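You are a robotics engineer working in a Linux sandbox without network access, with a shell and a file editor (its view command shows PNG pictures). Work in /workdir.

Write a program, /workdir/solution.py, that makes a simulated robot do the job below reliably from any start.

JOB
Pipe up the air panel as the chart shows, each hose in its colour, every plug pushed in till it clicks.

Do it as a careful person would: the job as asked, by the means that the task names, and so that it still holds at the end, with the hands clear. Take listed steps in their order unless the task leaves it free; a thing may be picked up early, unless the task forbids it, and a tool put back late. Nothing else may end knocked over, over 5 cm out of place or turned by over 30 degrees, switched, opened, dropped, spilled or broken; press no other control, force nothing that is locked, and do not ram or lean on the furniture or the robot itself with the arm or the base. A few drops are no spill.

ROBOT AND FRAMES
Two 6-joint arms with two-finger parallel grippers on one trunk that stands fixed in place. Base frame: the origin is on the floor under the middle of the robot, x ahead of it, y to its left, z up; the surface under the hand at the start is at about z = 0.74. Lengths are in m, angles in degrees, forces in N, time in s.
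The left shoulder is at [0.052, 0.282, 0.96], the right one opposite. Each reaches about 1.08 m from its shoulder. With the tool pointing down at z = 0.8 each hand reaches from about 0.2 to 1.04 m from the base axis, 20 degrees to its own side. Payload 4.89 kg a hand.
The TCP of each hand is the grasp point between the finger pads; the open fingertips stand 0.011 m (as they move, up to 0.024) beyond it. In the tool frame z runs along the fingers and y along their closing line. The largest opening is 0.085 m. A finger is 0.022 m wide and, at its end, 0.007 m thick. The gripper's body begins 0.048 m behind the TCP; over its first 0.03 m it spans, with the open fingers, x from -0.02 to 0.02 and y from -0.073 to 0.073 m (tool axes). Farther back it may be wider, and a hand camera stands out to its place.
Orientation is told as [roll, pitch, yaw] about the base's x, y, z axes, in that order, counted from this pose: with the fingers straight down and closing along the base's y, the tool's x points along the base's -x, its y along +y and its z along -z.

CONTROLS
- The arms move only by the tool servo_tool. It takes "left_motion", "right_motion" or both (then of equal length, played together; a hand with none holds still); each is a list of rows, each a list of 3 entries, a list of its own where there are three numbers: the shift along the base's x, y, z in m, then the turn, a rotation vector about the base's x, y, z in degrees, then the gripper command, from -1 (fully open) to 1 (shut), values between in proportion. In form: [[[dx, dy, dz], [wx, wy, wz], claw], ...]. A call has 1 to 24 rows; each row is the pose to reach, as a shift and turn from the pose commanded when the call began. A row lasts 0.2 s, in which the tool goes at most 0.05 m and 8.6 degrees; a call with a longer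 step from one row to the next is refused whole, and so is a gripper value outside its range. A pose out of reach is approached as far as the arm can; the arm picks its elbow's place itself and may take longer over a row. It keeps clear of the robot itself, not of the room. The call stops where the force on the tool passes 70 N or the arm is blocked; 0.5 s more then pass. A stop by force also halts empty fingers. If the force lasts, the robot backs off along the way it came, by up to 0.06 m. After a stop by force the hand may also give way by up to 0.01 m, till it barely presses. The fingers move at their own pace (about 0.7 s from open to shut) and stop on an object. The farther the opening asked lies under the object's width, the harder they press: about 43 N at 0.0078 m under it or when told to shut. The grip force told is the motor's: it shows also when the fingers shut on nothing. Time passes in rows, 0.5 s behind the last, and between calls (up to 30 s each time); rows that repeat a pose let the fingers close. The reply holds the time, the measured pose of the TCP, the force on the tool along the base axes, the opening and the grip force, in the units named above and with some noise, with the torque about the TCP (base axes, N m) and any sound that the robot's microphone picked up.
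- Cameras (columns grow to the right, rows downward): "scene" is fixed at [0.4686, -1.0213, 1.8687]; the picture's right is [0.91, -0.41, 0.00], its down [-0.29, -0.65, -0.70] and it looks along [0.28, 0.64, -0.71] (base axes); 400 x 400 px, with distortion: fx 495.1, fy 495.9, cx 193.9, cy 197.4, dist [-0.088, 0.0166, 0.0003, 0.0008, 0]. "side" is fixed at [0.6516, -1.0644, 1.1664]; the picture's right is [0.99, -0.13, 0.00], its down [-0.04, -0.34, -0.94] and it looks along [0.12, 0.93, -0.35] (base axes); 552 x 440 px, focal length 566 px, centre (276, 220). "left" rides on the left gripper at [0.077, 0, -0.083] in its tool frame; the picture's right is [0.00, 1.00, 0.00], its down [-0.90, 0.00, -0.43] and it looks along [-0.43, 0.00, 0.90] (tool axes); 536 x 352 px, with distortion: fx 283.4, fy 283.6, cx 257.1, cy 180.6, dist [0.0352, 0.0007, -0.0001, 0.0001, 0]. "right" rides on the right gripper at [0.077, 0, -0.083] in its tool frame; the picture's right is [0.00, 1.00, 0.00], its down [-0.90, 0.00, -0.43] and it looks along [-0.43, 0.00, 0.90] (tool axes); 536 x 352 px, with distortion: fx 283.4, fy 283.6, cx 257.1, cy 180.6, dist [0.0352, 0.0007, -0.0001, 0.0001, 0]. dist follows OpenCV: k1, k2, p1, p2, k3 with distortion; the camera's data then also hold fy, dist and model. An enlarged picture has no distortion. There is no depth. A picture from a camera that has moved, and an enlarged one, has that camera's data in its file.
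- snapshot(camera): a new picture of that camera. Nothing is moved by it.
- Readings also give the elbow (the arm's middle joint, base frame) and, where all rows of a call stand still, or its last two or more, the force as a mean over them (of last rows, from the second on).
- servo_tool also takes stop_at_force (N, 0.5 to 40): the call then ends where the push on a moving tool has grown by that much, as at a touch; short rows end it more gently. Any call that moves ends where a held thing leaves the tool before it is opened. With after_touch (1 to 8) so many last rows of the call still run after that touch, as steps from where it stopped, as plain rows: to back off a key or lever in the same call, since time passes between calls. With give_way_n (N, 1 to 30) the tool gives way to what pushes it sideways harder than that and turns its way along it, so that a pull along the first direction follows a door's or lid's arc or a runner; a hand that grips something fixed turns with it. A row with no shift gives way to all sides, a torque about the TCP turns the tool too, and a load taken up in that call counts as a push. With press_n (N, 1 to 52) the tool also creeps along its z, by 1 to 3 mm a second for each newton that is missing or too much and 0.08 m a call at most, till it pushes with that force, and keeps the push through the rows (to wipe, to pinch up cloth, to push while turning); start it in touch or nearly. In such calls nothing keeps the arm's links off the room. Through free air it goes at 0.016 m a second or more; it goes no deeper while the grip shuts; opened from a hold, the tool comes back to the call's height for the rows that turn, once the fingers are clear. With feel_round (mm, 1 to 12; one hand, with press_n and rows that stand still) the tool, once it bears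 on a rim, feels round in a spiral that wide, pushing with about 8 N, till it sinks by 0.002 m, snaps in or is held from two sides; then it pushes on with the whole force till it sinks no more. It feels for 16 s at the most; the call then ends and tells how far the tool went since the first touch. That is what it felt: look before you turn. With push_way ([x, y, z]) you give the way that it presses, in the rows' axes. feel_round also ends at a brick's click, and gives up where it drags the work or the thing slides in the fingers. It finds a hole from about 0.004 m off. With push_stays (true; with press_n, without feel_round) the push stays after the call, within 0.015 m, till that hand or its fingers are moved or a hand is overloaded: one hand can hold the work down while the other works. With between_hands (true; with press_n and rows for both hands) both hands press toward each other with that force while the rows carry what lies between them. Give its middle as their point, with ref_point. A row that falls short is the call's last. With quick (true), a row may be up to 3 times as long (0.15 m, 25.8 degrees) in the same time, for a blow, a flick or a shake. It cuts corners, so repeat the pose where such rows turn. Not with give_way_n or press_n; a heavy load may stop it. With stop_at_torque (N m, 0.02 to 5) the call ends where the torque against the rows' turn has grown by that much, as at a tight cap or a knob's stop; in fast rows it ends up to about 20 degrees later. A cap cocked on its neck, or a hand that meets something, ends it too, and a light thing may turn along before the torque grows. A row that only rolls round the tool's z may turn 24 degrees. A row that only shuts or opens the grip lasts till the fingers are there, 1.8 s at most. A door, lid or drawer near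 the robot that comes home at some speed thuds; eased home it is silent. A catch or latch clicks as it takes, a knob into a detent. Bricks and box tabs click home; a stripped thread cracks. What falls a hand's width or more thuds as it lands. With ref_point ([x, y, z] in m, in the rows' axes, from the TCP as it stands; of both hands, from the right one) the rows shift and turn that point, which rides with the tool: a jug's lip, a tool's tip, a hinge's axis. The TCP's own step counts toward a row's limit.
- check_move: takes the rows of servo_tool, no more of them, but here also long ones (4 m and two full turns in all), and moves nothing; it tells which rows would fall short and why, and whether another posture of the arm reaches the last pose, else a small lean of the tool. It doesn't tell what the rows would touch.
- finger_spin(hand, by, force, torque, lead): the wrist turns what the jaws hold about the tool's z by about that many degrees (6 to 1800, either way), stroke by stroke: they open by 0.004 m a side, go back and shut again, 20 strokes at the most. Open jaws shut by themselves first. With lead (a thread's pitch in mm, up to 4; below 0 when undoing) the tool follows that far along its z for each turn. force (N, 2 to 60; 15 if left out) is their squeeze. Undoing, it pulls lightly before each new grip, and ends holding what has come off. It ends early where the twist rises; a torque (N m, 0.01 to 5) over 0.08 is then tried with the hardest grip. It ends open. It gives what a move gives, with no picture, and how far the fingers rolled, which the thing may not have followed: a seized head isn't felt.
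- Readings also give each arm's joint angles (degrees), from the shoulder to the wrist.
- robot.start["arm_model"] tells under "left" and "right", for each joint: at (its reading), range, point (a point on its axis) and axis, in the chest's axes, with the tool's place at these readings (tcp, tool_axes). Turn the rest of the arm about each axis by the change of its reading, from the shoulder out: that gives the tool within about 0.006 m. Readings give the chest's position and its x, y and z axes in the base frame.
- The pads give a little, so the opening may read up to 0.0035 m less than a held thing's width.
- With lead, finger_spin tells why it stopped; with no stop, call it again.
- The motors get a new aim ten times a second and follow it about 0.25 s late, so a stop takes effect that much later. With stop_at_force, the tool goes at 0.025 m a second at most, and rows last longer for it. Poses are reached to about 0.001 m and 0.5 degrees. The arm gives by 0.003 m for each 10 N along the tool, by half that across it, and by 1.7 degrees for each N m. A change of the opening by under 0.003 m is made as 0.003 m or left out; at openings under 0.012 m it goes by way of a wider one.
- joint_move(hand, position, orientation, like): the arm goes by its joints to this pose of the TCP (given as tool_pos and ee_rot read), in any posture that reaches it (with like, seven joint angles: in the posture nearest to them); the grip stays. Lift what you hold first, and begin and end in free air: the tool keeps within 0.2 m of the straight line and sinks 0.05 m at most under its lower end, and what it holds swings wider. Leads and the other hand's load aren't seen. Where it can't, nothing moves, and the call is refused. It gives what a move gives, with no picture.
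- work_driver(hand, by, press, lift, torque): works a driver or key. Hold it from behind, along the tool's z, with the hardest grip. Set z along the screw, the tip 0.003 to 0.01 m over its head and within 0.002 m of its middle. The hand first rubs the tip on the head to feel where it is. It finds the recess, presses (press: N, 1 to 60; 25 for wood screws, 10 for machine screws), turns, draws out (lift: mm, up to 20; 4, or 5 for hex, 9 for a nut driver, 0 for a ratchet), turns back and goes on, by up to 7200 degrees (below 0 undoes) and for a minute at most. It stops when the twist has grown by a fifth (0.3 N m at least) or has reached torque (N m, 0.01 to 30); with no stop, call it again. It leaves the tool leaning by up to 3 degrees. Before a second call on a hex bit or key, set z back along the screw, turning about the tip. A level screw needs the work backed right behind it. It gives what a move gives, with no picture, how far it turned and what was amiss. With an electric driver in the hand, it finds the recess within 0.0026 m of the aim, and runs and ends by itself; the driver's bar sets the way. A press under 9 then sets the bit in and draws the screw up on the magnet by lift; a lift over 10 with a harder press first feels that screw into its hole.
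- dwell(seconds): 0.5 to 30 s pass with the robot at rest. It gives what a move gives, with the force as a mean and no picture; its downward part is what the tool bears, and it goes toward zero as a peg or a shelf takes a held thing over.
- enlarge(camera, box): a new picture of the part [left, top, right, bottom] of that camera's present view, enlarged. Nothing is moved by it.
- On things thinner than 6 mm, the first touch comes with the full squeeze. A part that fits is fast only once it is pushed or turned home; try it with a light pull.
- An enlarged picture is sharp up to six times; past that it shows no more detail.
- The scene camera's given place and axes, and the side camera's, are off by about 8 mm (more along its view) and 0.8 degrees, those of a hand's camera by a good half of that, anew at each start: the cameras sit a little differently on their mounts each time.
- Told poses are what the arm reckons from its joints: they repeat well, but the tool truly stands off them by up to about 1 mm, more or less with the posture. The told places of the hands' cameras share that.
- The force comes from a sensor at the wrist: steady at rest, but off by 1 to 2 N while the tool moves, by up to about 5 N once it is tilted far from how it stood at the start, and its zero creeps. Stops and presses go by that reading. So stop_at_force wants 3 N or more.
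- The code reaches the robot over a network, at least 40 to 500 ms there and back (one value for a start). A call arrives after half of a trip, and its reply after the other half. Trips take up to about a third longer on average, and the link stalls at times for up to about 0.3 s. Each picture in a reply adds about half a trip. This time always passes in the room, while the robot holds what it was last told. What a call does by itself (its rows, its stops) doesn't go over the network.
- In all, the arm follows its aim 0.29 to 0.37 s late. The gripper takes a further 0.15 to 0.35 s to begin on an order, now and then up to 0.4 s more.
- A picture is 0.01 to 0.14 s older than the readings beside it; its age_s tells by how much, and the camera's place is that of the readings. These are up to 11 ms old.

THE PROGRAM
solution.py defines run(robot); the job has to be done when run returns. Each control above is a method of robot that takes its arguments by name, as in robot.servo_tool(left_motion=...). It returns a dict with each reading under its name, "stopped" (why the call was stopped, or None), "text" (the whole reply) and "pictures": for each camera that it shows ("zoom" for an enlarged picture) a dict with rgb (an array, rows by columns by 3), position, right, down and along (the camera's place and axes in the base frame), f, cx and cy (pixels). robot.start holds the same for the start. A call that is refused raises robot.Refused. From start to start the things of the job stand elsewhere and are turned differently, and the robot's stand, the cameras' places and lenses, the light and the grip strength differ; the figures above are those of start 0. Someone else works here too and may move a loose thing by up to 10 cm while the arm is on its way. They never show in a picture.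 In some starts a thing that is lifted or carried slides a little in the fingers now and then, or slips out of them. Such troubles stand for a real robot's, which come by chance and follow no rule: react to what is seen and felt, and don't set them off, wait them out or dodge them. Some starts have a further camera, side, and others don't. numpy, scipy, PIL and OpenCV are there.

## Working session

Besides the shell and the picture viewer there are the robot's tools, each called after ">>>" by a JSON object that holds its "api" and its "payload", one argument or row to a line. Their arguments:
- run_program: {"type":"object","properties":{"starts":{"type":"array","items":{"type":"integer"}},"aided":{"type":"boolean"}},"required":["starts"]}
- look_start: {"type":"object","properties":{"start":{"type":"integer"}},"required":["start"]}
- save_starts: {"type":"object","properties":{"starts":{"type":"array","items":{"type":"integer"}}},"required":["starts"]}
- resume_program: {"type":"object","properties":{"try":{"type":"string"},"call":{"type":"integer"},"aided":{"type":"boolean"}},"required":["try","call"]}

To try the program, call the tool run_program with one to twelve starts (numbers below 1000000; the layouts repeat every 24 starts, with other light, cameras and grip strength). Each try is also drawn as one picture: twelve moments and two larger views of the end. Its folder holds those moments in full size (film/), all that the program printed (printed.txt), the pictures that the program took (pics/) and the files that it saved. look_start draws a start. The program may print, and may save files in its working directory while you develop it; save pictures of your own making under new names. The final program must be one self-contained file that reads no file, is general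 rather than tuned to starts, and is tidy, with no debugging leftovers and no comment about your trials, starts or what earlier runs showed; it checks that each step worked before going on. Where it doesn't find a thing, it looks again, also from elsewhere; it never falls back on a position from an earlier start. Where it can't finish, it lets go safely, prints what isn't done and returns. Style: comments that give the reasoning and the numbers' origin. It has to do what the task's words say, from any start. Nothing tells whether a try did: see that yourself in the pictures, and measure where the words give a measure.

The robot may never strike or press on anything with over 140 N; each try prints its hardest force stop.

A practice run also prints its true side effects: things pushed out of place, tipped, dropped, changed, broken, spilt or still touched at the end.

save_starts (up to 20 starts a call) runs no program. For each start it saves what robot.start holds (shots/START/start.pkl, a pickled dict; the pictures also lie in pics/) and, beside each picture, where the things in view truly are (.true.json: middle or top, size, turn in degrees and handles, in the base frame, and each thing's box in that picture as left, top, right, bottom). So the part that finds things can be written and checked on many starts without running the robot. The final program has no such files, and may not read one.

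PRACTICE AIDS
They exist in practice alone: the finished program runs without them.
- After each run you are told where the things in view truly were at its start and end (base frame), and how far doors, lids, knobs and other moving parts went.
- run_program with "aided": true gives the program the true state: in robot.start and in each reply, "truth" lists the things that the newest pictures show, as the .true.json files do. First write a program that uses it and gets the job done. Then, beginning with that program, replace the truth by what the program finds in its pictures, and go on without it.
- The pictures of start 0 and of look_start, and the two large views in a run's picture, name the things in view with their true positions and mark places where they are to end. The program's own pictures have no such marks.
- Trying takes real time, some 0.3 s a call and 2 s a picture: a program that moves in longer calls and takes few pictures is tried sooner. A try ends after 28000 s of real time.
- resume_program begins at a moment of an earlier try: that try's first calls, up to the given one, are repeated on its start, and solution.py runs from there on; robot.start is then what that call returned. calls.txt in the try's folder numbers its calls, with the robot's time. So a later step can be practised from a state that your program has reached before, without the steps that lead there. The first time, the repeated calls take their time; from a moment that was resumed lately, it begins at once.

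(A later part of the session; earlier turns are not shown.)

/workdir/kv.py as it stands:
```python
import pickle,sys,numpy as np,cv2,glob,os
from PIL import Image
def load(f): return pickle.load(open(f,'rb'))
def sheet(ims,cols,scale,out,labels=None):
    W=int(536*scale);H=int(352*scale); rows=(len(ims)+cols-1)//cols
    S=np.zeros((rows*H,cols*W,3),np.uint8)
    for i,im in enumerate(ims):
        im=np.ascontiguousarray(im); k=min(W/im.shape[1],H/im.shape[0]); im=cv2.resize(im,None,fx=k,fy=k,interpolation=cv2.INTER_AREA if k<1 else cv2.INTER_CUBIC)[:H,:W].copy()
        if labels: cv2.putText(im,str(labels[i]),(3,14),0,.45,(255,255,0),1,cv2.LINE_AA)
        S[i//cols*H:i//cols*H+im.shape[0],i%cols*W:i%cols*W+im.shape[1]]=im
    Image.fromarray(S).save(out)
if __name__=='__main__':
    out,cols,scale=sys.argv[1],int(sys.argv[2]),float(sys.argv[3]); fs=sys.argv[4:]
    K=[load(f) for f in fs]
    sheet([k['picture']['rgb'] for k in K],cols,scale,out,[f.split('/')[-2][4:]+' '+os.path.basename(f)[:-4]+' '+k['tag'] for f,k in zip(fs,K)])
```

>>> {"api": "run_program", "payload": {
  "starts": [0,1,2,3,4,5],
  "aided": true
}}

```text
start 0: the program ran to its end; ended at 900 s after 479 calls; force stops 0; side effects: none; picture: runs/012_start0/film.png
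truly, at the start (base frame, m): blue air hose middle [0.857, 0.149, 0.743]; blue plug middle [0.852, -0.018, 0.746], turned -173.0 degrees; blue plug middle [0.862, 0.317, 0.746], turned -173.0 degrees; green air hose middle [0.886, 0.074, 0.743]; green plug middle [0.864, -0.092, 0.746], turned 180.0 degrees; green plug middle [0.908, 0.241, 0.746], turned 179.0 degrees; orange air hose middle [0.961, 0.16, 0.743]; orange plug middle [0.925, -0.005, 0.746], turned 178.0 degrees; orange plug middle [0.996, 0.324, 0.746], turned 177.0 degrees; blue air hose middle [0.904, -0.317, 0.744]; blue plug middle [0.902, -0.149, 0.746], turned -155.0 degrees; blue plug middle [0.907, -0.485, 0.746], turned 176.0 degrees; green air hose middle [0.95, -0.377, 0.743]; green plug middle [0.954, -0.209, 0.746], turned 179.0 degrees; green plug middle [0.947, -0.545, 0.746], turned 179.0 degrees; orange air hose middle [0.905, -0.29, 0.743]
truly, at the end (base frame, m): blue air hose middle [0.707, -0.042, 0.864]; blue plug middle [0.665, 0.007, 0.8], turned 55.0 degrees; blue plug middle [0.665, -0.077, 0.8], turned -4.0 degrees; green air hose middle [0.729, 0.001, 0.883]; green plug middle [0.77, -0.015, 0.8], turned 28.0 degrees; green plug middle [0.665, 0.05, 0.8], turned -1.0 degrees; orange air hose middle [0.739, 0.096, 0.884]; orange plug middle [0.77, 0.12, 0.8], turned 30.0 degrees; orange plug middle [0.665, 0.093, 0.8], turned 0.0 degrees; blue air hose middle [0.705, -0.148, 0.847]; blue plug middle [0.665, -0.207, 0.8], turned 114.0 degrees; blue plug middle [0.665, -0.123, 0.8], turned -151.0 degrees; green air hose middle [0.731, -0.201, 0.883]; green plug middle [0.77, -0.185, 0.8], turned 147.0 degrees; green plug middle [0.665, -0.25, 0.8], turned 175.0 degrees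; orange air hose middle [0.734, -0.267, 0.883]
blue hose to P: the fingers shut to 26 mm, which is no plug
orange hose to IN: the plug is not where it was seen
filled 12 time 899.9

start 1: the program ran to its end; ended at 751 s after 478 calls; force stops 0; side effects: none; picture: runs/012_start1/film.png
truly, at the start (base frame, m): blue air hose middle [0.899, 0.158, 0.743]; blue plug middle [0.908, -0.009, 0.746], turned -169.0 degrees; blue plug middle [0.891, 0.326, 0.746], turned -168.0 degrees; green air hose middle [0.956, 0.168, 0.743]; green plug middle [0.958, 0.0, 0.746], turned -172.0 degrees; green plug middle [0.955, 0.336, 0.746], turned -173.0 degrees; orange air hose middle [0.978, 0.114, 0.743]; orange plug middle [0.982, -0.054, 0.746], turned -169.0 degrees; orange plug middle [0.975, 0.281, 0.746], turned -170.0 degrees; blue air hose middle [0.921, -0.319, 0.744]; blue plug middle [0.879, -0.156, 0.747], turned -79.0 degrees; blue plug middle [0.948, -0.484, 0.746], turned -173.0 degrees; green air hose middle [0.969, -0.25, 0.743]; green plug middle [0.941, -0.085, 0.746], turned -170.0 degrees; green plug middle [0.995, -0.416, 0.746], turned -170.0 degrees; orange air hose middle [0.885, -0.334, 0.743]
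truly, at the end (base frame, m): blue air hose middle [0.782, 0.037, 0.796]; blue plug middle [0.782, 0.18, 0.754], turned 22.0 degrees; blue plug middle [0.715, -0.027, 0.8], turned 0.0 degrees; green air hose middle [0.782, 0.06, 0.885]; green plug middle [0.82, 0.035, 0.8], turned 31.0 degrees; green plug middle [0.715, 0.1, 0.8], turned 14.0 degrees; orange air hose middle [0.79, 0.149, 0.884]; orange plug middle [0.82, 0.17, 0.8], turned 30.0 degrees; orange plug middle [0.715, 0.143, 0.8], turned 9.0 degrees; blue air hose middle [0.761, -0.104, 0.835]; blue plug middle [0.715, -0.157, 0.8], turned 125.0 degrees; blue plug middle [0.715, -0.073, 0.8], turned -179.0 degrees; green air hose middle [0.759, -0.092, 0.834]; green plug middle [0.84, 0.005, 0.761], turned -100.0 degrees; green plug middle [0.715, -0.2, 0.801], turned -173.0 degrees; orange air hose middle [0.774, -0.142, 0.841]
blue hose to P: the fingers came down on something
blue hose to P: the left arm was stopped: stopped in row 17 (left hand): the held thing left the tool; the commanded pose is now the measured one
blue hose to P: the fingers came down on something
blue hose to P: the fingers came down on something
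blue hose to P: the plug is not where it was seen
blue hose to P: the plug is not where it was seen
blue hose to P: the plug is not where it was seen
blue hose to P: the left arm was stopped: stopped in row 4 (left hand): the held thing left the tool; the commanded pose is now the measured one
blue hose to P: the plug is not where it was seen
filled 11 time 751.0

start 2: the program ran to its end; ended at 779 s after 390 calls; force stops 0; side effects: none; picture: runs/012_start2/film.png
truly, at the start (base frame, m): blue air hose middle [0.89, 0.107, 0.743]; blue plug middle [0.906, -0.061, 0.746], turned -166.0 degrees; blue plug middle [0.874, 0.274, 0.746], turned -166.0 degrees; green air hose middle [0.852, 0.192, 0.743]; green plug middle [0.88, 0.026, 0.746], turned -163.0 degrees; green plug middle [0.824, 0.357, 0.746], turned -164.0 degrees; orange air hose middle [0.943, 0.161, 0.743]; orange plug middle [0.922, -0.006, 0.746], turned -178.0 degrees; orange plug middle [0.964, 0.328, 0.746], turned -178.0 degrees; blue air hose middle [0.878, -0.356, 0.743]; blue plug middle [0.889, -0.188, 0.746], turned -175.0 degrees; blue plug middle [0.866, -0.523, 0.746], turned -175.0 degrees; green air hose middle [0.93, -0.336, 0.743]; green plug middle [0.931, -0.168, 0.746], turned -169.0 degrees; green plug middle [0.929, -0.504, 0.746], turned -170.0 degrees; orange air hose middle [0.846, -0.237, 0.743]
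truly, at the end (base frame, m): blue air hose middle [0.706, 0.015, 0.869]; blue plug middle [0.665, 0.057, 0.8], turned 56.0 degrees; blue plug middle [0.665, -0.027, 0.8], turned 29.0 degrees; green air hose middle [0.728, 0.048, 0.882]; green plug middle [0.77, 0.035, 0.8], turned 46.0 degrees; green plug middle [0.665, 0.1, 0.8], turned -2.0 degrees; orange air hose middle [0.735, 0.165, 0.887]; orange plug middle [0.77, 0.17, 0.8], turned 30.0 degrees; orange plug middle [0.665, 0.143, 0.8], turned 30.0 degrees; blue air hose middle [0.705, -0.107, 0.865]; blue plug middle [0.665, -0.157, 0.8], turned 95.0 degrees; blue plug middle [0.665, -0.073, 0.8], turned -175.0 degrees; green air hose middle [0.732, -0.154, 0.884]; green plug middle [0.77, -0.135, 0.8], turned 158.0 degrees; green plug middle [0.665, -0.2, 0.8], turned -179.0 degrees; orange air hose middle [0.729, -0.205, 0.878]
green hose to OUT: the right arm was stopped: stopped in row 5 (right hand): the held thing left the tool; the commanded pose is now the measured one
blue hose to P: the fingers came down on something
filled 12 time 778.6

start 3: the program ran to its end; ended at 705 s after 419 calls; force stops 0; side effects: none; picture: runs/012_start3/film.png
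truly, at the start (base frame, m): blue air hose middle [0.899, 0.153, 0.743]; blue plug middle [0.905, -0.015, 0.746], turned -162.0 degrees; blue plug middle [0.897, 0.321, 0.746], turned -162.0 degrees; green air hose middle [0.911, 0.086, 0.744]; green plug middle [0.954, -0.076, 0.746], turned 177.0 degrees; green plug middle [0.858, 0.245, 0.746], turned -145.0 degrees; orange air hose middle [0.979, 0.15, 0.743]; orange plug middle [0.99, -0.018, 0.746], turned -166.0 degrees; orange plug middle [0.968, 0.317, 0.746], turned -167.0 degrees; blue air hose middle [0.914, -0.401, 0.743]; blue plug middle [0.934, -0.234, 0.746], turned -178.0 degrees; blue plug middle [0.893, -0.567, 0.746], turned -178.0 degrees; green air hose middle [0.976, -0.402, 0.743]; green plug middle [0.976, -0.234, 0.746], turned -168.0 degrees; green plug middle [0.975, -0.57, 0.746], turned -170.0 degrees; orange air hose middle [1.008, -0.271, 0.743]
truly, at the end (base frame, m): blue air hose middle [0.754, -0.039, 0.868]; blue plug middle [0.715, 0.007, 0.8], turned 56.0 degrees; blue plug middle [0.715, -0.077, 0.8], turned 0.0 degrees; green air hose middle [0.78, 0.004, 0.884]; green plug middle [0.82, -0.015, 0.8], turned 30.0 degrees; green plug middle [0.715, 0.05, 0.8], turned 2.0 degrees; orange air hose middle [0.787, 0.111, 0.886]; orange plug middle [0.82, 0.12, 0.8], turned 30.0 degrees; orange plug middle [0.715, 0.093, 0.8], turned 29.0 degrees; blue air hose middle [0.758, -0.155, 0.857]; blue plug middle [0.715, -0.207, 0.8], turned 125.0 degrees; blue plug middle [0.715, -0.123, 0.8], turned 180.0 degrees; green air hose middle [0.776, -0.2, 0.871]; green plug middle [0.82, -0.185, 0.8], turned 91.0 degrees; green plug middle [0.715, -0.25, 0.8], turned 101.0 degrees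; orange air hose middle [0.786, -0.279, 0.886]
green hose to A: the plug does not show between the fingers
filled 12 time 704.5

start 4: the program ran to its end; ended at 1118 s after 645 calls; force stops 0; side effects: none; picture: runs/012_start4/film.png
truly, at the start (base frame, m): blue air hose middle [0.901, 0.007, 0.743]; blue plug middle [0.885, -0.16, 0.746], turned 178.0 degrees; blue plug middle [0.92, 0.174, 0.746], turned 176.0 degrees; green air hose middle [0.886, 0.063, 0.743]; green plug middle [0.867, -0.103, 0.746], turned 171.0 degrees; green plug middle [0.894, 0.231, 0.746], turned -179.0 degrees; orange air hose middle [1.001, 0.065, 0.743]; orange plug middle [0.959, -0.098, 0.746], turned 175.0 degrees; orange plug middle [1.043, 0.228, 0.746], turned 175.0 degrees; blue air hose middle [0.983, -0.341, 0.743]; blue plug middle [0.978, -0.174, 0.746], turned -166.0 degrees; blue plug middle [0.984, -0.508, 0.746], turned -161.0 degrees; green air hose middle [1.0, -0.386, 0.744]; green plug middle [0.952, -0.225, 0.747], turned -70.0 degrees; green plug middle [1.013, -0.552, 0.746], turned 177.0 degrees; orange air hose middle [0.945, -0.339, 0.743]
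truly, at the end (base frame, m): blue air hose middle [0.705, -0.084, 0.875]; blue plug middle [0.665, -0.043, 0.8], turned 123.0 degrees; blue plug middle [0.665, -0.127, 0.8], turned -33.0 degrees; green air hose middle [0.73, -0.049, 0.883]; green plug middle [0.77, -0.065, 0.8], turned 31.0 degrees; green plug middle [0.665, 0.0, 0.8], turned -2.0 degrees; orange air hose middle [0.732, 0.071, 0.885]; orange plug middle [0.77, 0.07, 0.8], turned 30.0 degrees; orange plug middle [0.665, 0.043, 0.8], turned 91.0 degrees; blue air hose middle [0.718, -0.243, 0.79]; blue plug middle [0.72, -0.393, 0.754], turned 172.0 degrees; blue plug middle [0.665, -0.173, 0.8], turned -171.0 degrees; green air hose middle [0.728, -0.245, 0.88]; green plug middle [0.77, -0.235, 0.8], turned 136.0 degrees; green plug middle [0.665, -0.3, 0.8], turned -173.0 degrees; orange air hose middle [0.719, -0.404, 0.788]
blue hose to P: the plug does not show between the fingers
blue hose to P: the fingers came down on something
blue hose to P: the plug is not where it was seen
blue hose to P: the plug is not where it was seen
blue hose to P: the plug is not where it was seen
blue hose to P: the plug is not where it was seen
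blue hose to P: the plug is not where it was seen
orange hose to IN: the plug is not where it was seen
orange hose to IN: the plug is not where it was seen
orange hose to IN: the plug is not where it was seen
orange hose to IN: the plug is not where it was seen
orange hose to IN: the plug is not where it was seen
orange hose to IN: the plug is not where it was seen
orange hose to IN: the plug is not where it was seen
orange hose to IN: the plug is not where it was seen
orange hose to IN: the plug is not where it was seen
blue hose to AIR: the left arm was stopped: stopped in row 8 (left hand): the held thing left the tool; the commanded pose is now the measured one
green hose to OUT: the left arm was stopped: stopped in row 5 (left hand): the held thing left the tool; the commanded pose is now the measured one
orange hose to B: the plug has slid so that it can't be pushed home
filled 10 time 1117.6

start 5: the program ran to its end; ended at 1243 s after 605 calls; force stops 0; side effects: none; picture: runs/012_start5/film.png
truly, at the start (base frame, m): blue air hose middle [0.892, 0.187, 0.743]; blue plug middle [0.895, 0.019, 0.746], turned -171.0 degrees; blue plug middle [0.889, 0.355, 0.746], turned -170.0 degrees; green air hose middle [0.926, 0.294, 0.743]; green plug middle [0.943, 0.127, 0.746], turned -167.0 degrees; green plug middle [0.909, 0.461, 0.746], turned -168.0 degrees; orange air hose middle [0.979, 0.242, 0.743]; orange plug middle [0.966, 0.074, 0.746], turned -175.0 degrees; orange plug middle [0.991, 0.409, 0.746], turned -175.0 degrees; blue air hose middle [1.001, -0.167, 0.745]; blue plug middle [0.982, -0.001, 0.746], turned -174.0 degrees; blue plug middle [1.039, -0.33, 0.746], turned 12.0 degrees; green air hose middle [1.006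, -0.256, 0.745]; green plug middle [0.953, -0.1, 0.747], turned -60.0 degrees; green plug middle [1.031, -0.421, 0.746], turned -168.0 degrees; orange air hose middle [0.901, -0.295, 0.743]
truly, at the end (base frame, m): blue air hose middle [0.758, 0.058, 0.864]; blue plug middle [0.715, 0.107, 0.8], turned 63.0 degrees; blue plug middle [0.715, 0.023, 0.8], turned -2.0 degrees; green air hose middle [0.778, 0.096, 0.88]; green plug middle [0.82, 0.085, 0.8], turned 29.0 degrees; green plug middle [0.715, 0.15, 0.8], turned -2.0 degrees; orange air hose middle [0.788, 0.185, 0.878]; orange plug middle [0.715, 0.193, 0.8], turned 179.0 degrees; orange plug middle [0.82, 0.22, 0.8], turned -150.0 degrees; blue air hose middle [0.769, -0.097, 0.792]; blue plug middle [0.715, -0.023, 0.8], turned -57.0 degrees; blue plug middle [0.764, -0.245, 0.754], turned -13.0 degrees; green air hose middle [0.784, -0.103, 0.88]; green plug middle [0.82, -0.085, 0.8], turned -26.0 degrees; green plug middle [0.715, -0.15, 0.8], turned -1.0 degrees; orange air hose middle [0.768, -0.263, 0.788]
orange hose to IN: the plug is not where it was seen
orange hose to IN: the plug is not where it was seen
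orange hose to IN: the plug is not where it was seen
orange hose to IN: the plug is not where it was seen
orange hose to IN: the plug is not where it was seen
orange hose to IN: the plug is not where it was seen
orange hose to IN: the plug is not where it was seen
orange hose to IN: the plug is not where it was seen
orange hose to IN: the plug is not where it was seen
orange hose to B: the plug is not where it was seen
orange hose to IN: the plug is not where it was seen
filled 10 time 1242.7
```

```bash
cd /workdir; grep -v "   [rl] n=" runs/012_start1/log.txt | grep -v "   pic" | cut -c1-260 | head -150
```

```text
[17.1] cal 33 [-0.001  -0.0016  0.0055  0.0135  0.0013  0.0023] [ 0.715  -0.0491  0.7395] -0.009442806770131046 0.00012078799450885948
[17.1] cal 31 [-0.0011 -0.0015  0.0056  0.0137  0.0014  0.0019] [ 0.715  -0.0491  0.7396] 0.013950963654430128 9.718698588969005e-05
[23.8] scan [ 0.9551 -0.4691  0.7396] [('blue', [0.23, -0.391, 0.007], 89, True, 0.55), ('blue', [0.232, -0.429, 0.007], -89, False, 0.94), ('green', [0.271, -0.323, 0.006], -71, True, 0.53), ('green', [0.279, -0.361, 0.007], -82, False, 0.95), ('orange', [0.1
[23.8] option [ 0.945  -0.4399  0.7462] 3.0 (0, -45, True)
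[23.8] option [ 0.9473 -0.4784  0.7462] 0.0 (0, -45, True)
[29.6] pinpoint [ 0.9476 -0.4778  0.746 ] -89 0.2 miss 0.1 behind 0.5 fill 0.89
[29.6] grasp [ 0.2325 -0.4287  0.0065] -89 0 moved [ 0.0003  0.0007 -0.0001] 0.0 0 -45 0.025 True
[34.6] down [-0.0002 -0.      0.0004]
[36.9] measure 0.76 [-0.2505  0.3973 -0.9448] [-2.1482  0.354  -0.5507] w 0.0147 behind 0.23
[36.9] hold slant 45 covered 13 past -0.2
[36.9] approach (-1, 'AIR') [0.0183 0.0198 0.0151 0.0198 0.0198]
[53.1] measure 0.83 [ 1.9308  0.8941 -0.9073] [-0.3552  1.5497  0.2082] w 0.0147 behind 0.26
[53.1] hold slant 47 covered 14 past -1.9
[53.1] ring [ 1.4311  0.0212 -0.4723] 0.73
[57.4] probe 0.00341655501738658 [-0.5592  0.2428 -3.4166] [-1.4 -2.   6.9]
[58.6] push 22 -0.011935813502104438 snap 0.0147 40.1
[64.4] scan [ 0.7411 -0.2198  0.7396] [('blue', [0.012, 0.027, 0.012], -173, True, 0.68), ('blue', [0.047, -0.231, 0.012], -108, False, 0.97), ('blue', [0.082, -0.083, 0.013], 90, True, 0.52)]
[64.4] option [ 0.7268 -0.0225  0.7521] 15.0 None
[64.4] option [ 0.7624 -0.2803  0.7521] 3.6 (0, -20, False)
[64.4] option [ 0.7972 -0.1324  0.7521] 15.0 None
[67.2] scan [ 0.8559 -0.1234  0.7396] [('blue', [0.047, -0.232, 0.012], -107, False, 0.97), ('blue', [0.191, 0.087, 0.007], 95, True, 0.57), ('blue', [0.192, 0.046, 0.007], -87, False, 0.92), ('green', [0.227, -0.04, 0.006], 100, False, 0.95), ('green', [0.243
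[67.2] option [ 0.7619 -0.2811  0.752 ] 8.6 (0, -20, False)
[72.8] pinpoint [ 0.7623 -0.2796  0.7531] -109 0.5 miss 0.12 behind 0.54 fill 0.89
[72.8] grasp [ 0.0473 -0.2305  0.0125] -109 0 moved [-0.0001  0.0007  0.    ] 3.6 0 -20 0.02 False
[78.4] down [0.     0.0002 0.0025]
[81.0] measure 0.69 [-0.6558  0.5212 -0.5354] [ 0.6378 -1.2767  0.8694] w 0.0147 behind 0.28
[81.0] hold slant 69 covered 12 past 3.3
[94.2] scan [ 0.7411 -0.2198  0.7396] [('blue', [0.012, 0.025, 0.012], 173, True, 0.72), ('blue', [0.046, -0.25, 0.013], -99, False, 0.97), ('orange', [0.16, -0.385, 0.007], -90, True, 0.52)]
[94.2] option [ 0.7267 -0.0244  0.752 ] 15.0 None
[94.2] option [ 0.7614 -0.2992  0.7521] 3.5 (-10, -20, False)
[96.7] scan [ 0.8559 -0.1234  0.7396] [('blue', [0.046, -0.251, 0.012], -101, False, 0.97), ('blue', [0.19, 0.086, 0.007], 96, True, 0.58), ('blue', [0.192, 0.046, 0.006], -88, False, 0.92), ('green', [0.227, -0.041, 0.006], 100, False, 0.95), ('green', [0.243
[96.7] option [ 0.7608 -0.3004  0.7519] 6.52 (-20, -33, True)
[102.4] pinpoint [ 0.7612 -0.2982  0.7542] -101 0.2 miss 0.1 behind 0.54 fill 0.89
[102.4] grasp [ 0.0461 -0.2491  0.0146] -101 0 moved [-0.0003  0.0009  0.0021] 1.22 0 -33 0.02 True
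[106.8] down [-0.0005 -0.0014  0.0003]
[108.9] measure 0.79 [-0.317   0.8671  0.9208] [-2.8548 -1.8095  0.3322] w 0.0147 behind 0.25
[108.9] hold slant 55 covered 10 past 1.6
[108.9] approach (-1, 'P') [0.0112 0.0098 0.01   0.0119]
[116.7] measure 0.76 [ 2.12    0.4499 -1.048 ] [3.023  3.5766 0.64  ] w 0.0147 behind 0.35
[116.7] hold slant 58 covered 12 past -0.1
[116.7] ring [-1.7756  0.2179  0.0107] 0.77
[121.2] probe 0.003932524060673126 [-0.4914 -0.2087 -3.9325] [ 2.2 -0.2  6.6]
[122.5] push 22 -0.012328168646702449 snap 0.0147 39.7
[129.0] scan [ 0.9551 -0.4691  0.7396] [('green', [0.279, -0.361, 0.006], -81, False, 0.95), ('orange', [0.157, -0.447, 0.007], -94, False, 0.97)]
[129.0] option [ 0.9936 -0.4102  0.7461] 0.4 (10, -45, True)
[134.8] pinpoint [ 0.9941 -0.4099  0.7457] -80 1.1 miss 0.11 behind 0.65 fill 0.88
[134.8] grasp [ 0.279  -0.3608  0.0065] -80 0 moved [0.0005 0.0004 0.    ] 0.4 10 -45 0.029 True
[139.6] down [-0.001  -0.0009  0.0002]
[142.0] measure 0.76 [ 0.6518  0.1568 -0.7614] [-1.6403  0.5466 -0.5695] w 0.0147 behind 0.29
[142.0] hold slant 46 covered 12 past -0.7
[142.0] approach (-1, 'A') [0.0129 0.0124 0.0051 0.0124 0.0138]
[159.9] measure 0.97 [ 1.739   0.6522 -0.9069] [ 1.7083  0.3262 -0.4568] w 0.0147 behind 0.25
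[159.9] hold slant 46 covered 13 past -2.4
[159.9] ring [ 0.3706 -0.3288 -0.0595] 0.77
[164.3] probe 0.0007035278536079437 [-0.39   -1.5073 -0.7035] [-0.2 -0.2  0.2]
[172.4] felt 0.007687923041645672 [-0.0052  0.4739 -7.6879]
[173.5] push 22 -0.012383069317331304 snap 0.0152 39.7
[179.3] scan [ 0.7411 -0.3468  0.7396] [('green', [0.008, -0.099, 0.012], 16, True, 0.58), ('green', [0.053, -0.361, 0.007], -103, False, 0.96), ('orange', [0.157, -0.447, 0.006], -94, False, 0.95)]
[179.3] option [ 0.7234 -0.1479  0.752 ] 15.0 None
[179.3] option [ 0.7681 -0.4102  0.7461] 0.0 (0, -45, True)
[185.0] pinpoint [ 0.7683 -0.4098  0.7463] -102 1.3 miss 0.1 behind 0.65 fill 0.89
[185.0] grasp [ 0.0533 -0.3607  0.0065] -102 0 moved [ 0.0002  0.0004 -0.    ] 0.0 0 -45 0.025 True
[189.7] down [-0.0004 -0.0002  0.0003]
[192.1] measure 0.52 [ 0.2689  0.5756 -0.8518] [ 0.9777 -1.1719 -0.7936] w 0.0147 behind 0.29
[192.1] hold slant 44 covered 12 past -0.6
[192.1] approach (-1, 'OUT') [0.0203 0.0203 0.0203 0.0203 0.0057]
[202.0] measure 0.72 [ 1.2093  0.8387 -1.0656] [8.5411 0.9436 0.2758] w 0.0143 behind 0.32
[202.0] hold slant 45 covered 14 past -1.7
[202.0] ring [-1.0017  0.1801  0.1676] 0.88
[206.4] probe 0.005092562719163474 [-0.403   0.1917 -5.0926] [ 1.  -0.3 -2.8]
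[207.6] push 22 -0.011762503044398916 snap 0.0143 39.4
[214.6] scan [ 0.9551 -0.4691  0.7396] [('orange', [0.157, -0.447, 0.007], -94, False, 0.96)]
[214.6] option [ 0.8725 -0.4957  0.7461] 0.0 (0, -45, True)
[220.2] pinpoint [ 0.8727 -0.4952  0.7456] -94 -0.3 miss 0.1 behind 0.69 fill 0.89
[220.2] grasp [ 0.1577 -0.4461  0.0065] -94 0 moved [ 0.0003  0.0005 -0.    ] 0.0 0 -45 0.025 True
[224.9] down [ 0.0003 -0.      0.0014]
[227.0] measure 0.76 [ 0.2728  0.2637 -1.8042] [ 1.7142 -0.3955 -0.0671] w 0.0147 behind 0.32
[227.0] hold slant 45 covered 14 past -0.7
[227.0] approach (-1, 'B') [0.0133 0.0141 0.0046 0.0144 0.0144]
[242.9] measure 0.9 [2.0019 0.6032 0.0182] [ 0.9685  0.1391 -0.2253] w 0.0147 behind 0.29
[242.9] hold slant 45 covered 13 past -2.7
[242.9] ring [ 1.527 -0.103 -0.79 ] 0.69
[247.2] probe 0.0005898807352187063 [-0.345   0.1194 -0.5899] [-0.2 -1.1  0.6]
[256.7] felt 0.007564194768803323 [ 0.184  -0.8522 -7.5642]
[257.8] push 22 -0.012912370175033834 snap 0.0147 39.8
[263.6] scan [ 0.7411 -0.3898  0.7396] [('orange', [0.007, -0.143, 0.012], 12, True, 0.64), ('orange', [0.031, -0.402, 0.007], -109, False, 0.96)]
[263.6] option [ 0.7219 -0.1919  0.7518] 15.0 None
[263.6] option [ 0.7459 -0.4511  0.7461] 0.0 (0, -45, True)
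[269.2] pinpoint [ 0.746  -0.4508  0.7465] -109 -0.1 miss 0.08 behind 0.72 fill 0.89
[269.2] grasp [ 0.031  -0.4017  0.0065] -109 0 moved [ 0.0002  0.0002 -0.    ] 0.0 0 -45 0.025 True
[273.3] down [0.0002 0.0004 0.0002]
[275.8] measure 0.62 [-0.1455  0.4233 -0.4564] [1.7257 0.5855 0.5578] w 0.0147 behind 0.37
[275.8] hold slant 45 covered 11 past -0.9
[275.8] approach (-1, 'IN') [0.0205 0.0205 0.0205 0.0205 0.0205]
[286.2] measure 0.83 [ 1.2244  0.2093 -0.8098] [9.3465 1.4229 0.0137] w 0.0143 behind 0.35
[286.2] hold slant 47 covered 13 past -1.9
[286.2] ring [-0.5599 -0.0435 -0.241 ] 0.92
[290.3] probe 0.0054480832206263985 [-0.1631 -0.3818 -5.4481] [1.  0.3 5.7]
[291.4] push 22 -0.01207046218127545 snap 0.0143 40.1
[320.2] cal 24 [0.0038 0.004  0.0051 0.0125 0.0034 0.0028] [ 0.7153 -0.0487  0.7396] 0.0036090602584896657 0.0001099535357723017
[320.2] cal 24 [0.0038 0.004  0.0051 0.0125 0.0034 0.0029] [ 0.7153 -0.0487  0.7396] -0.0009249010306654297 0.00010627035365734126
[323.9] scan [0.9553 0.3713 0.7396] [('blue', [0.176, 0.37, 0.007], 93, False, 0.96), ('green', [0.24, 0.38, 0.006], 91, False, 0.97), ('orange', [0.26, 0.326, 0.006], 92, False, 0.97)]
[323.9] option [0.8914 0.3216 0.7462] 0.0 (0, -45, True)
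[329.5] pinpoint [0.8909 0.3212 0.7459] 93 -0.2 miss 0.07 behind 0.47 fill 0.89
[329.5] grasp [0.1756 0.3698 0.0065] 93 0 moved [-0.0005 -0.0005 -0.0001] 0.0 0 -45 0.025 True
[334.2] down [-0.0001 -0.0008 -0.0005]
[336.6] measure 0.86 [-0.2517  1.1424 -0.5527] [-3.5119  0.2002  0.7444] w 0.0147 behind 0.1
[336.6] hold slant 45 covered 15 past -1.0
[336.6] approach (1, 'AIR') [0.0146 0.0155 0.0047 0.0195 0.0203]
[352.6] measure 0.86 [-0.9117  1.3768  1.536 ] [-1.1031  0.5225 -0.0198] w 0.0147 behind 0.11
[352.6] hold slant 46 covered 11 past 0.0
[352.6] ring [ 2.0041 -0.2909 -1.1327] 0.65
[357.2] probe -0.00046456760500879213 [ 0.8598 -0.8232  0.4646] [-2.  -1.1  0.5]
[361.5] felt 0.0059087019713172095 [-1.0767  0.2579 -5.9087]
[362.7] push 22 -0.012142525172907544 snap 0.0147 39.7
[368.7] scan [0.7413 0.1221 0.7396] [('blue', [0.047, 0.235, 0.013], 109, False, 0.97), ('blue', [0.056, 0.001, 0.013], -115, True, 0.52), ('blue', [0.068, 0.022, 0.013], -113, True, 0.54)]
[368.7] option [0.7625 0.186  0.7521] 0.5 (0, -45, True)
[368.7] option [ 0.7713 -0.0481  0.7522] 15.0 None
[368.7] option [ 0.7836 -0.0267  0.7523] 15.0 None
[374.7] pinpoint [0.7622 0.1853 0.7536] 108 -0.0 miss 0.11 behind 0.55 fill 0.89
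[374.7] grasp [0.0469 0.234  0.0125] 108 0 moved [-0.0003 -0.0007 -0.    ] 0.0 0 -45 0.025 True
[380.4] down [-0.001  -0.0013  0.0079]
[380.4] SETBACK the fingers came down on something
[385.9] scan [0.7413 0.1221 0.7396] [('blue', [0.005, -0.029, 0.012], 172, True, 0.7), ('blue', [0.047, 0.234, 0.013], 108, False, 0.97), ('blue', [0.057, 0.003, 0.013], -113, True, 0.51), ('blue', [0.068, 0.022, 0.013], 55, True, 0.51)]
[385.9] option [ 0.7199 -0.0773  0.752 ] 15.0 None
[385.9] option [0.7625 0.1857 0.7521] 2.5 (0, -45, True)
[385.9] option [ 0.7725 -0.046   0.7523] 15.0 None
[385.9] option [ 0.7835 -0.027   0.7523] 15.0 None
[389.0] scan [0.8562 0.0257 0.7396] [('blue', [0.04, 0.015, 0.012], -143, True, 0.52), ('blue', [0.047, 0.235, 0.012], 107, False, 0.97), ('blue', [0.105, -0.079, 0.013], -61, True, 0.62), ('green', [0.243, 0.055, 0.006], -89, False, 0.95), ('orange', [0.26, 0
[389.0] option [ 0.7556 -0.0341  0.752 ] 20.0 None
[389.0] option [0.7624 0.1867 0.752 ] 7.5 (0, -45, True)
[389.0] option [ 0.8207 -0.1273  0.7521] 20.0 None
[394.9] pinpoint [0.7625 0.1852 0.7537] 108 0.1 miss 0.11 behind 0.54 fill 0.89
[394.9] grasp [0.0472 0.2339 0.0141] 108 0 moved [ 0.     -0.0004  0.0016] 0.0 0 -45 0.025 True
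[400.6] down [-0.0011 -0.0012  0.0036]
[402.8] measure 0.93 [-0.1209  0.5205 -0.5509] [ 0.6274  0.2423 -0.8847] w 0.0147 behind 0.12
[402.8] hold slant 45 covered 3 past -0.9
[408.3] SETBACK the left arm was stopped: stopped in row 17 (left hand): the held thing left the tool; the commanded pose is now the measured one
[414.4] scan [0.7413 0.1221 0.7396] [('blue', [0.038, -0.024, 0.013], -154, True, 0.54), ('blue', [0.048, 0.209, 0.013], 132, False, 0.97)]
[414.4] option [ 0.7537 -0.0722  0.7523] 15.0 None
[414.4] option [0.7628 0.1605 0.7521] 3.22 (0, -33, True)
[417.6] scan [0.8562 0.0257 0.7396] [('blue', [0.047, 0.21, 0.012], 132, False, 0.96), ('blue', [0.104, -0.079, 0.013], -61, True, 0.62), ('blue', [0.107, 0.064, 0.012], -101, True, 0.54), ('green', [0.242, 0.114, 0.006], -76, True, 0.51), ('green', [0.243, 0.
[417.6] option [0.7623 0.1612 0.7521] 8.22 (0, -33, True)
[417.6] option [ 0.8193 -0.1272  0.7522] 20.0 None
[417.6] option [0.8221 0.0152 0.7519] 20.0 None
[423.7] pinpoint [0.7627 0.1606 0.7537] 132 3.0 miss 0.14 behind 0.55 fill 0.89
[423.7] grasp [0.0474 0.2093 0.0141] 132 3 moved [-0.0001  0.0001  0.0016] 0.3 0 -40 0.025 True
[428.2] down [-0.0003  0.0005  0.0093]
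[428.2] SETBACK the fingers came down on something
[433.1] scan [0.7413 0.1221 0.7396] [('blue', [0.039, -0.023, 0.013], 26, True, 0.61), ('blue', [0.048, 0.209, 0.013], 132, False, 0.97), ('blue', [0.109, 0.09, 0.012], 87, True, 0.51)]
```

View /workdir/runs/012_start1/film.png

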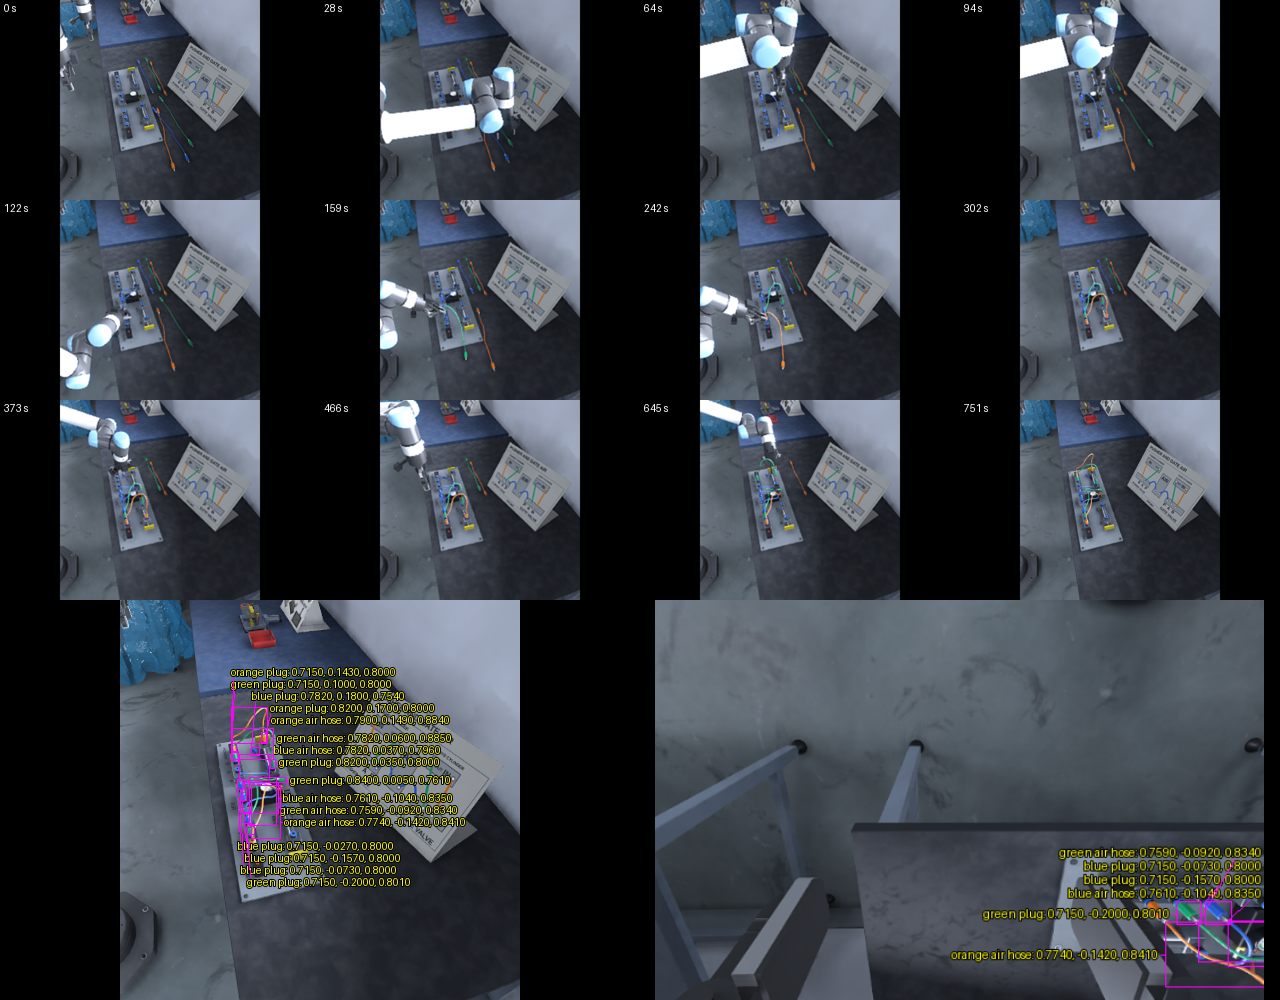

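```bash
cd /workdir; cat tr.py; awk '/^\[20[2-9]\.|^\[2[1-9][0-9]\.|^\[30[0-9]\./' runs/012_start1/log.txt | cut -c1-220 | grep -v "scan\|option"; python tr.py 012_start1 0.82,-0.135,0.8 | head -80
```

```text
import sys,glob,numpy as np
from kv import *
d=sys.argv[1]; c=np.array(eval(sys.argv[2])); last=None
for f in sorted(glob.glob(f'runs/{d}/k*.pkl')):
    k=load(f)
    for t in k['truth'] or []:
        if 'plug' in t['name'] and np.linalg.norm(np.array(t['centre'])-c)<.012:
            s=(t['centre'],t['tilt'],t['yaw'])
            if s!=last: print(f[-8:-4],k['time'],k['tag'],s); last=s
[202.0]    r n=3  p=[0.8194, -0.152, 0.8411] q=[-2, 50, 73, 121, 47, -93] F=[0.3, 0.9, 0.0] w=0.0143  
[202.0]    pic k040 port (-1, 'OUT')
[202.0] measure 0.72 [ 1.2093  0.8387 -1.0656] [8.5411 0.9436 0.2758] w 0.0143 behind 0.32
[202.0] hold slant 45 covered 14 past -1.7
[202.0]    pic k041 port (-1, 'OUT')
[202.0] ring [-1.0017  0.1801  0.1676] 0.88
[204.8]    r n=1  p=[0.8203, -0.1522, 0.8392] q=[-3, 50, 73, 121, 46, -94] F=[0.3, 0.9, 0.1] w=0.0143  
[206.4]    r n=1 {'stop_at_force': 7} p=[0.8205, -0.1523, 0.827] q=[-3, 51, 73, 122, 46, -94] F=[0.3, 1.0, -2.8] w=0.0143  stopped in row 1 (right hand): the force on the tool changed by as much as was asked; the command
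[206.4] probe 0.005092562719163474 [-0.403   0.1917 -5.0926] [ 1.  -0.3 -2.8]
[207.6]    r n=1 {'stop_at_force': 22} p=[0.8206, -0.152, 0.8202] q=[-3, 52, 73, 122, 45, -94] F=[-2.3, 0.9, 9.9] w=0.0143 snap 
[207.6] push 22 -0.011762503044398916 snap 0.0143 39.4
[209.5]    r n=1  p=[0.8206, -0.152, 0.8201] q=[-3, 52, 73, 123, 45, -94] F=[0.0, 1.1, 0.5] w=0.026  
[210.8]    r n=3  p=[0.8206, -0.1945, 0.8779] q=[-6, 47, 73, 114, 46, -98] F=[-0.4, 1.3, -0.2] w=0.026  
[210.8]    pic k042 seated
[214.6]    r n=15  p=[0.9257, -0.4704, 1.0486] q=[-13, 56, 21, 82, 89, -12] F=[-0.3, 0.0, -0.2] w=0.0851  
[214.6]    pic k043 survey orange
[218.8]    r n=15  p=[0.9287, -0.4258, 0.8415] q=[-4, 64, 36, 101, 110, -89] F=[0.0, -0.5, 0.3] w=0.0704  
[218.8]    pic k044 close orange
[220.2]    r n=3  p=[0.8291, -0.418, 0.8408] q=[-4, 48, 68, 116, 110, -89] F=[0.3, -0.4, 0.3] w=0.0704  
[220.2]    pic k045 close orange
[220.2] pinpoint [ 0.8727 -0.4952  0.7456] -94 -0.3 miss 0.1 behind 0.69 fill 0.89
[220.2] grasp [ 0.1577 -0.4461  0.0065] -94 0 moved [ 0.0003  0.0005 -0.    ] 0.0 0 -45 0.025 True
[222.7]    r n=4  p=[0.8736, -0.4813, 0.7961] q=[-2, 63, 55, 115, 135, -86] F=[0.9, -1.1, 0.2] w=0.0249  
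[223.6]    r n=1  p=[0.8732, -0.4822, 0.7823] q=[-2, 64, 55, 116, 135, -86] F=[0.9, -1.0, 0.5] w=0.0244  
[224.9]    r n=1 {'stop_at_force': 5} p=[0.874, -0.4821, 0.7662] q=[-2, 65, 55, 117, 135, -86] F=[1.0, -1.3, 0.4] w=0.0249  
[224.9] down [ 0.0003 -0.      0.0014]
[226.2]    r n=1  p=[0.8739, -0.4821, 0.7657] q=[-2, 65, 55, 117, 135, -86] F=[0.9, -1.1, 0.7] w=0.0147  
[227.0]    r n=1  p=[0.8739, -0.482, 0.7851] q=[-2, 64, 55, 116, 135, -86] F=[0.9, -1.1, -0.3] w=0.0147  
[227.0]    pic k046 held
[227.0] measure 0.76 [ 0.2728  0.2637 -1.8042] [ 1.7142 -0.3955 -0.0671] w 0.0147 behind 0.32
[227.0] hold slant 45 covered 14 past -0.7
[227.0] approach (-1, 'B') [0.0133 0.0141 0.0046 0.0144 0.0144]
[231.9]    r n=12  p=[0.8737, -0.4818, 1.11] q=[-14, 53, 17, 70, 90, -99] F=[-0.2, 0.2, -0.6] w=0.0147  
[237.2]    r n=23  p=[0.6572, -0.582, 1.0643] q=[-38, 4, 119, 160, 64, -29] F=[0.3, -1.4, 0.7] w=0.0147  
[237.2]    pic k047 hang
[242.0]    r n=20  p=[0.6973, -0.2418, 0.8505] q=[5, 35, 120, 199, 94, 4] F=[-0.1, -1.4, 0.4] w=0.0147  
[242.9]    r n=1  p=[0.6974, -0.2419, 0.8421] q=[5, 36, 120, 200, 94, 4] F=[0.1, -1.1, 1.0] w=0.0147  
[242.9]    pic k048 port (-1, 'B')
[242.9] measure 0.9 [2.0019 0.6032 0.0182] [ 0.9685  0.1391 -0.2253] w 0.0147 behind 0.29
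[242.9] hold slant 45 covered 13 past -2.7
[242.9]    pic k049 port (-1, 'B')
[242.9] ring [ 1.527 -0.103 -0.79 ] 0.69
[245.9]    r n=1  p=[0.6983, -0.2423, 0.841] q=[5, 36, 120, 200, 94, 4] F=[0.1, -1.2, 0.8] w=0.0147  
[247.2]    r n=1 {'stop_at_force': 7} p=[0.6978, -0.2426, 0.8321] q=[5, 38, 120, 202, 94, 4] F=[-0.2, -1.1, 0.6] w=0.0147  stopped in row 1 (right hand): the force on the tool changed by as much as was asked; the command
[247.2] probe 0.0005898807352187063 [-0.345   0.1194 -0.5899] [-0.2 -1.1  0.6]
[256.7]    r n=2 {'press_n': 9, 'push_way': [0, 0, -1], 'feel_round': 4} p=[0.6974, -0.2435, 0.8247] q=[6, 39, 120, 204, 95, 6] F=[-1.1, -1.0, 8.1] w=0.0147  stopped in row 2 (right hand): it sank and bears again, or is 
[256.7] felt 0.007564194768803323 [ 0.184  -0.8522 -7.5642]
[257.8]    r n=1 {'stop_at_force': 22} p=[0.6967, -0.2431, 0.8196] q=[6, 40, 120, 206, 95, 6] F=[-2.1, -1.2, 12.9] w=0.0147 snap 
[257.8] push 22 -0.012912370175033834 snap 0.0147 39.8
[259.5]    r n=1  p=[0.6967, -0.2431, 0.8196] q=[6, 40, 120, 206, 95, 6] F=[0.0, -1.0, 1.3] w=0.0264  
[260.8]    r n=3  p=[0.654, -0.2423, 0.8758] q=[6, 29, 126, 201, 96, 6] F=[0.6, -1.3, 0.6] w=0.0264  
[260.8]    pic k050 seated
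[263.6]    r n=10  p=[0.793, -0.3908, 1.0247] q=[-8, 40, 51, 81, 91, -8] F=[0.3, 0.4, 0.0] w=0.0847  
[263.6]    pic k051 end orange
[267.8]    r n=13  p=[0.8175, -0.397, 0.8401] q=[-2, 49, 65, 109, 109, -73] F=[0.2, -0.4, 0.7] w=0.07  
[267.8]    pic k052 close orange
[269.2]    r n=3  p=[0.7225, -0.3655, 0.8397] q=[0, 38, 86, 117, 109, -70] F=[0.8, -0.1, 0.1] w=0.07  
[269.2]    pic k053 close orange
[269.2] pinpoint [ 0.746  -0.4508  0.7465] -109 -0.1 miss 0.08 behind 0.72 fill 0.89
[269.2] grasp [ 0.031  -0.4017  0.0065] -109 0 moved [ 0.0002  0.0002 -0.    ] 0.0 0 -45 0.025 True
[271.1]    r n=4  p=[0.75, -0.4377, 0.7955] q=[1, 52, 74, 106, 132, -63] F=[0.9, -0.7, 0.2] w=0.0253  
[272.0]    r n=1  p=[0.7503, -0.4381, 0.7809] q=[1, 53, 74, 108, 132, -63] F=[1.0, -0.9, 0.2] w=0.0253  
[273.3]    r n=1 {'stop_at_force': 5} p=[0.7506, -0.438, 0.765] q=[1, 54, 74, 109, 132, -63] F=[0.5, -0.9, 2.4] w=0.0253  
[273.3] down [0.0002 0.0004 0.0002]
[275.0]    r n=1  p=[0.7506, -0.4377, 0.7653] q=[1, 54, 74, 109, 132, -63] F=[0.5, -0.8, 2.6] w=0.0147  
[275.8]    r n=1  p=[0.7501, -0.438, 0.7845] q=[1, 52, 74, 108, 132, -63] F=[0.8, -1.2, -0.2] w=0.0147  
[275.8]    pic k054 held
[275.8] measure 0.62 [-0.1455  0.4233 -0.4564] [1.7257 0.5855 0.5578] w 0.0147 behind 0.37
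[275.8] hold slant 45 covered 11 past -0.9
[275.8] approach (-1, 'IN') [0.0205 0.0205 0.0205 0.0205 0.0205]
[284.9]    r n=22  p=[0.8206, -0.2477, 0.8913] q=[-10, 45, 72, 107, 46, -104] F=[-0.1, 0.7, 0.1] w=0.0143  
[286.2]    r n=3  p=[0.8205, -0.248, 0.8413] q=[-10, 49, 74, 113, 46, -104] F=[0.1, 1.2, 0.2] w=0.0143  
[286.2]    pic k055 port (-1, 'IN')
[286.2] measure 0.83 [ 1.2244  0.2093 -0.8098] [9.3465 1.4229 0.0137] w 0.0143 behind 0.35
[286.2] hold slant 47 covered 13 past -1.9
[286.2]    pic k056 port (-1, 'IN')
[286.2] ring [-0.5599 -0.0435 -0.241 ] 0.92
[289.0]    r n=1  p=[0.8209, -0.2479, 0.8391] q=[-10, 49, 74, 112, 44, -105] F=[0.0, 1.2, 0.2] w=0.0143  
[290.3]    r n=1 {'stop_at_force': 7} p=[0.8206, -0.2482, 0.8261] q=[-10, 50, 74, 114, 44, -105] F=[-0.3, 1.0, 5.7] w=0.0143  
[290.3] probe 0.0054480832206263985 [-0.1631 -0.3818 -5.4481] [1.  0.3 5.7]
[291.4]    r n=1 {'stop_at_force': 22} p=[0.8205, -0.2483, 0.8196] q=[-11, 51, 74, 114, 44, -106] F=[-4.4, 2.1, 16.9] w=0.0143 snap 
[291.4] push 22 -0.01207046218127545 snap 0.0143 40.1
[293.1]    r n=1  p=[0.8206, -0.2483, 0.8185] q=[-11, 51, 74, 114, 44, -106] F=[-0.1, 1.2, 0.9] w=0.026  
[294.4]    r n=3  p=[0.8199, -0.2913, 0.873] q=[-14, 47, 72, 105, 45, -109] F=[0.0, 1.2, -0.1] w=0.026  
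[294.4]    pic k057 seated
[298.4]    r n=16  p=[0.6262, -0.1699, 0.998] q=[15, 11, 116, 161, 98, 12] F=[0.3, -0.8, 0.7] w=0.0851  
[298.4]    pic k058 inspect (-1, 'AIR')
[298.4]    pic k059 inspect (-1, 'P')
[298.4]    pic k060 inspect (-1, 'A')
[298.4]    pic k061 inspect (-1, 'B')
[298.4]    pic k062 inspect (-1, 'OUT')
[298.4]    pic k063 inspect (-1, 'IN')
[301.6]    r n=10  p=[0.4498, -0.55, 1.1] q=[-38, -14, 109, 95, 90, -38] F=[0.1, -0.2, 0.4] w=0.0851  
[306.0]    l n=14  p=[0.7578, 0.0501, 1.1216] q=[18, 45, 30, 75, 90, 18] F=[0.2, 0.0, 0.2] w=0.0851  
[306.0]    pic k064 over
k042 210.8 seated ([0.82, -0.135, 0.8], 1, 134.0)
k135 573.1 close blue ([0.82, -0.133, 0.801], 7, 133.0)
```

```bash
cd /workdir; cat sh.sh; ./sh.sh 012_start1 3 0.8 42 47 51 57 62 64; python - <<'E'
from kv import *
import glob
last=None
for f in sorted(glob.glob('runs/012_start1/k*.pkl')):
    k=load(f)
    s=[(t['centre'],t['tilt']) for t in k['truth'] or [] if t['name']=='green plug' and t['centre'][0]<0.87 and t['centre'][0]>0.75 and t['centre'][1]<0.03]
    if s and s!=last: print(f[-8:-4],k['time'],k['tag'],s); last=s
E
```

```text
#!/bin/sh
# sh.sh run cols scale n n n ...
r=$1; c=$2; s=$3; shift; shift; shift; f=""
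for n in "$@"; do f="$f $(ls runs/$r/k$(printf %03d $n).pkl)"; done
python3 kv.py tmp/m.png $c $s $f
k033 159.9 port (-1, 'A') [([0.767, -0.416, 0.747], 88)]
k039 192.1 held [([0.766, -0.416, 0.766], 88)]
k040 202.0 port (-1, 'OUT') [([0.819, -0.134, 0.821], 0)]
k042 210.8 seated [([0.82, -0.135, 0.8], 1)]
k135 573.1 close blue [([0.82, -0.133, 0.801], 7)]
k137 579.9 survey green [([0.84, 0.005, 0.761], 49)]
```

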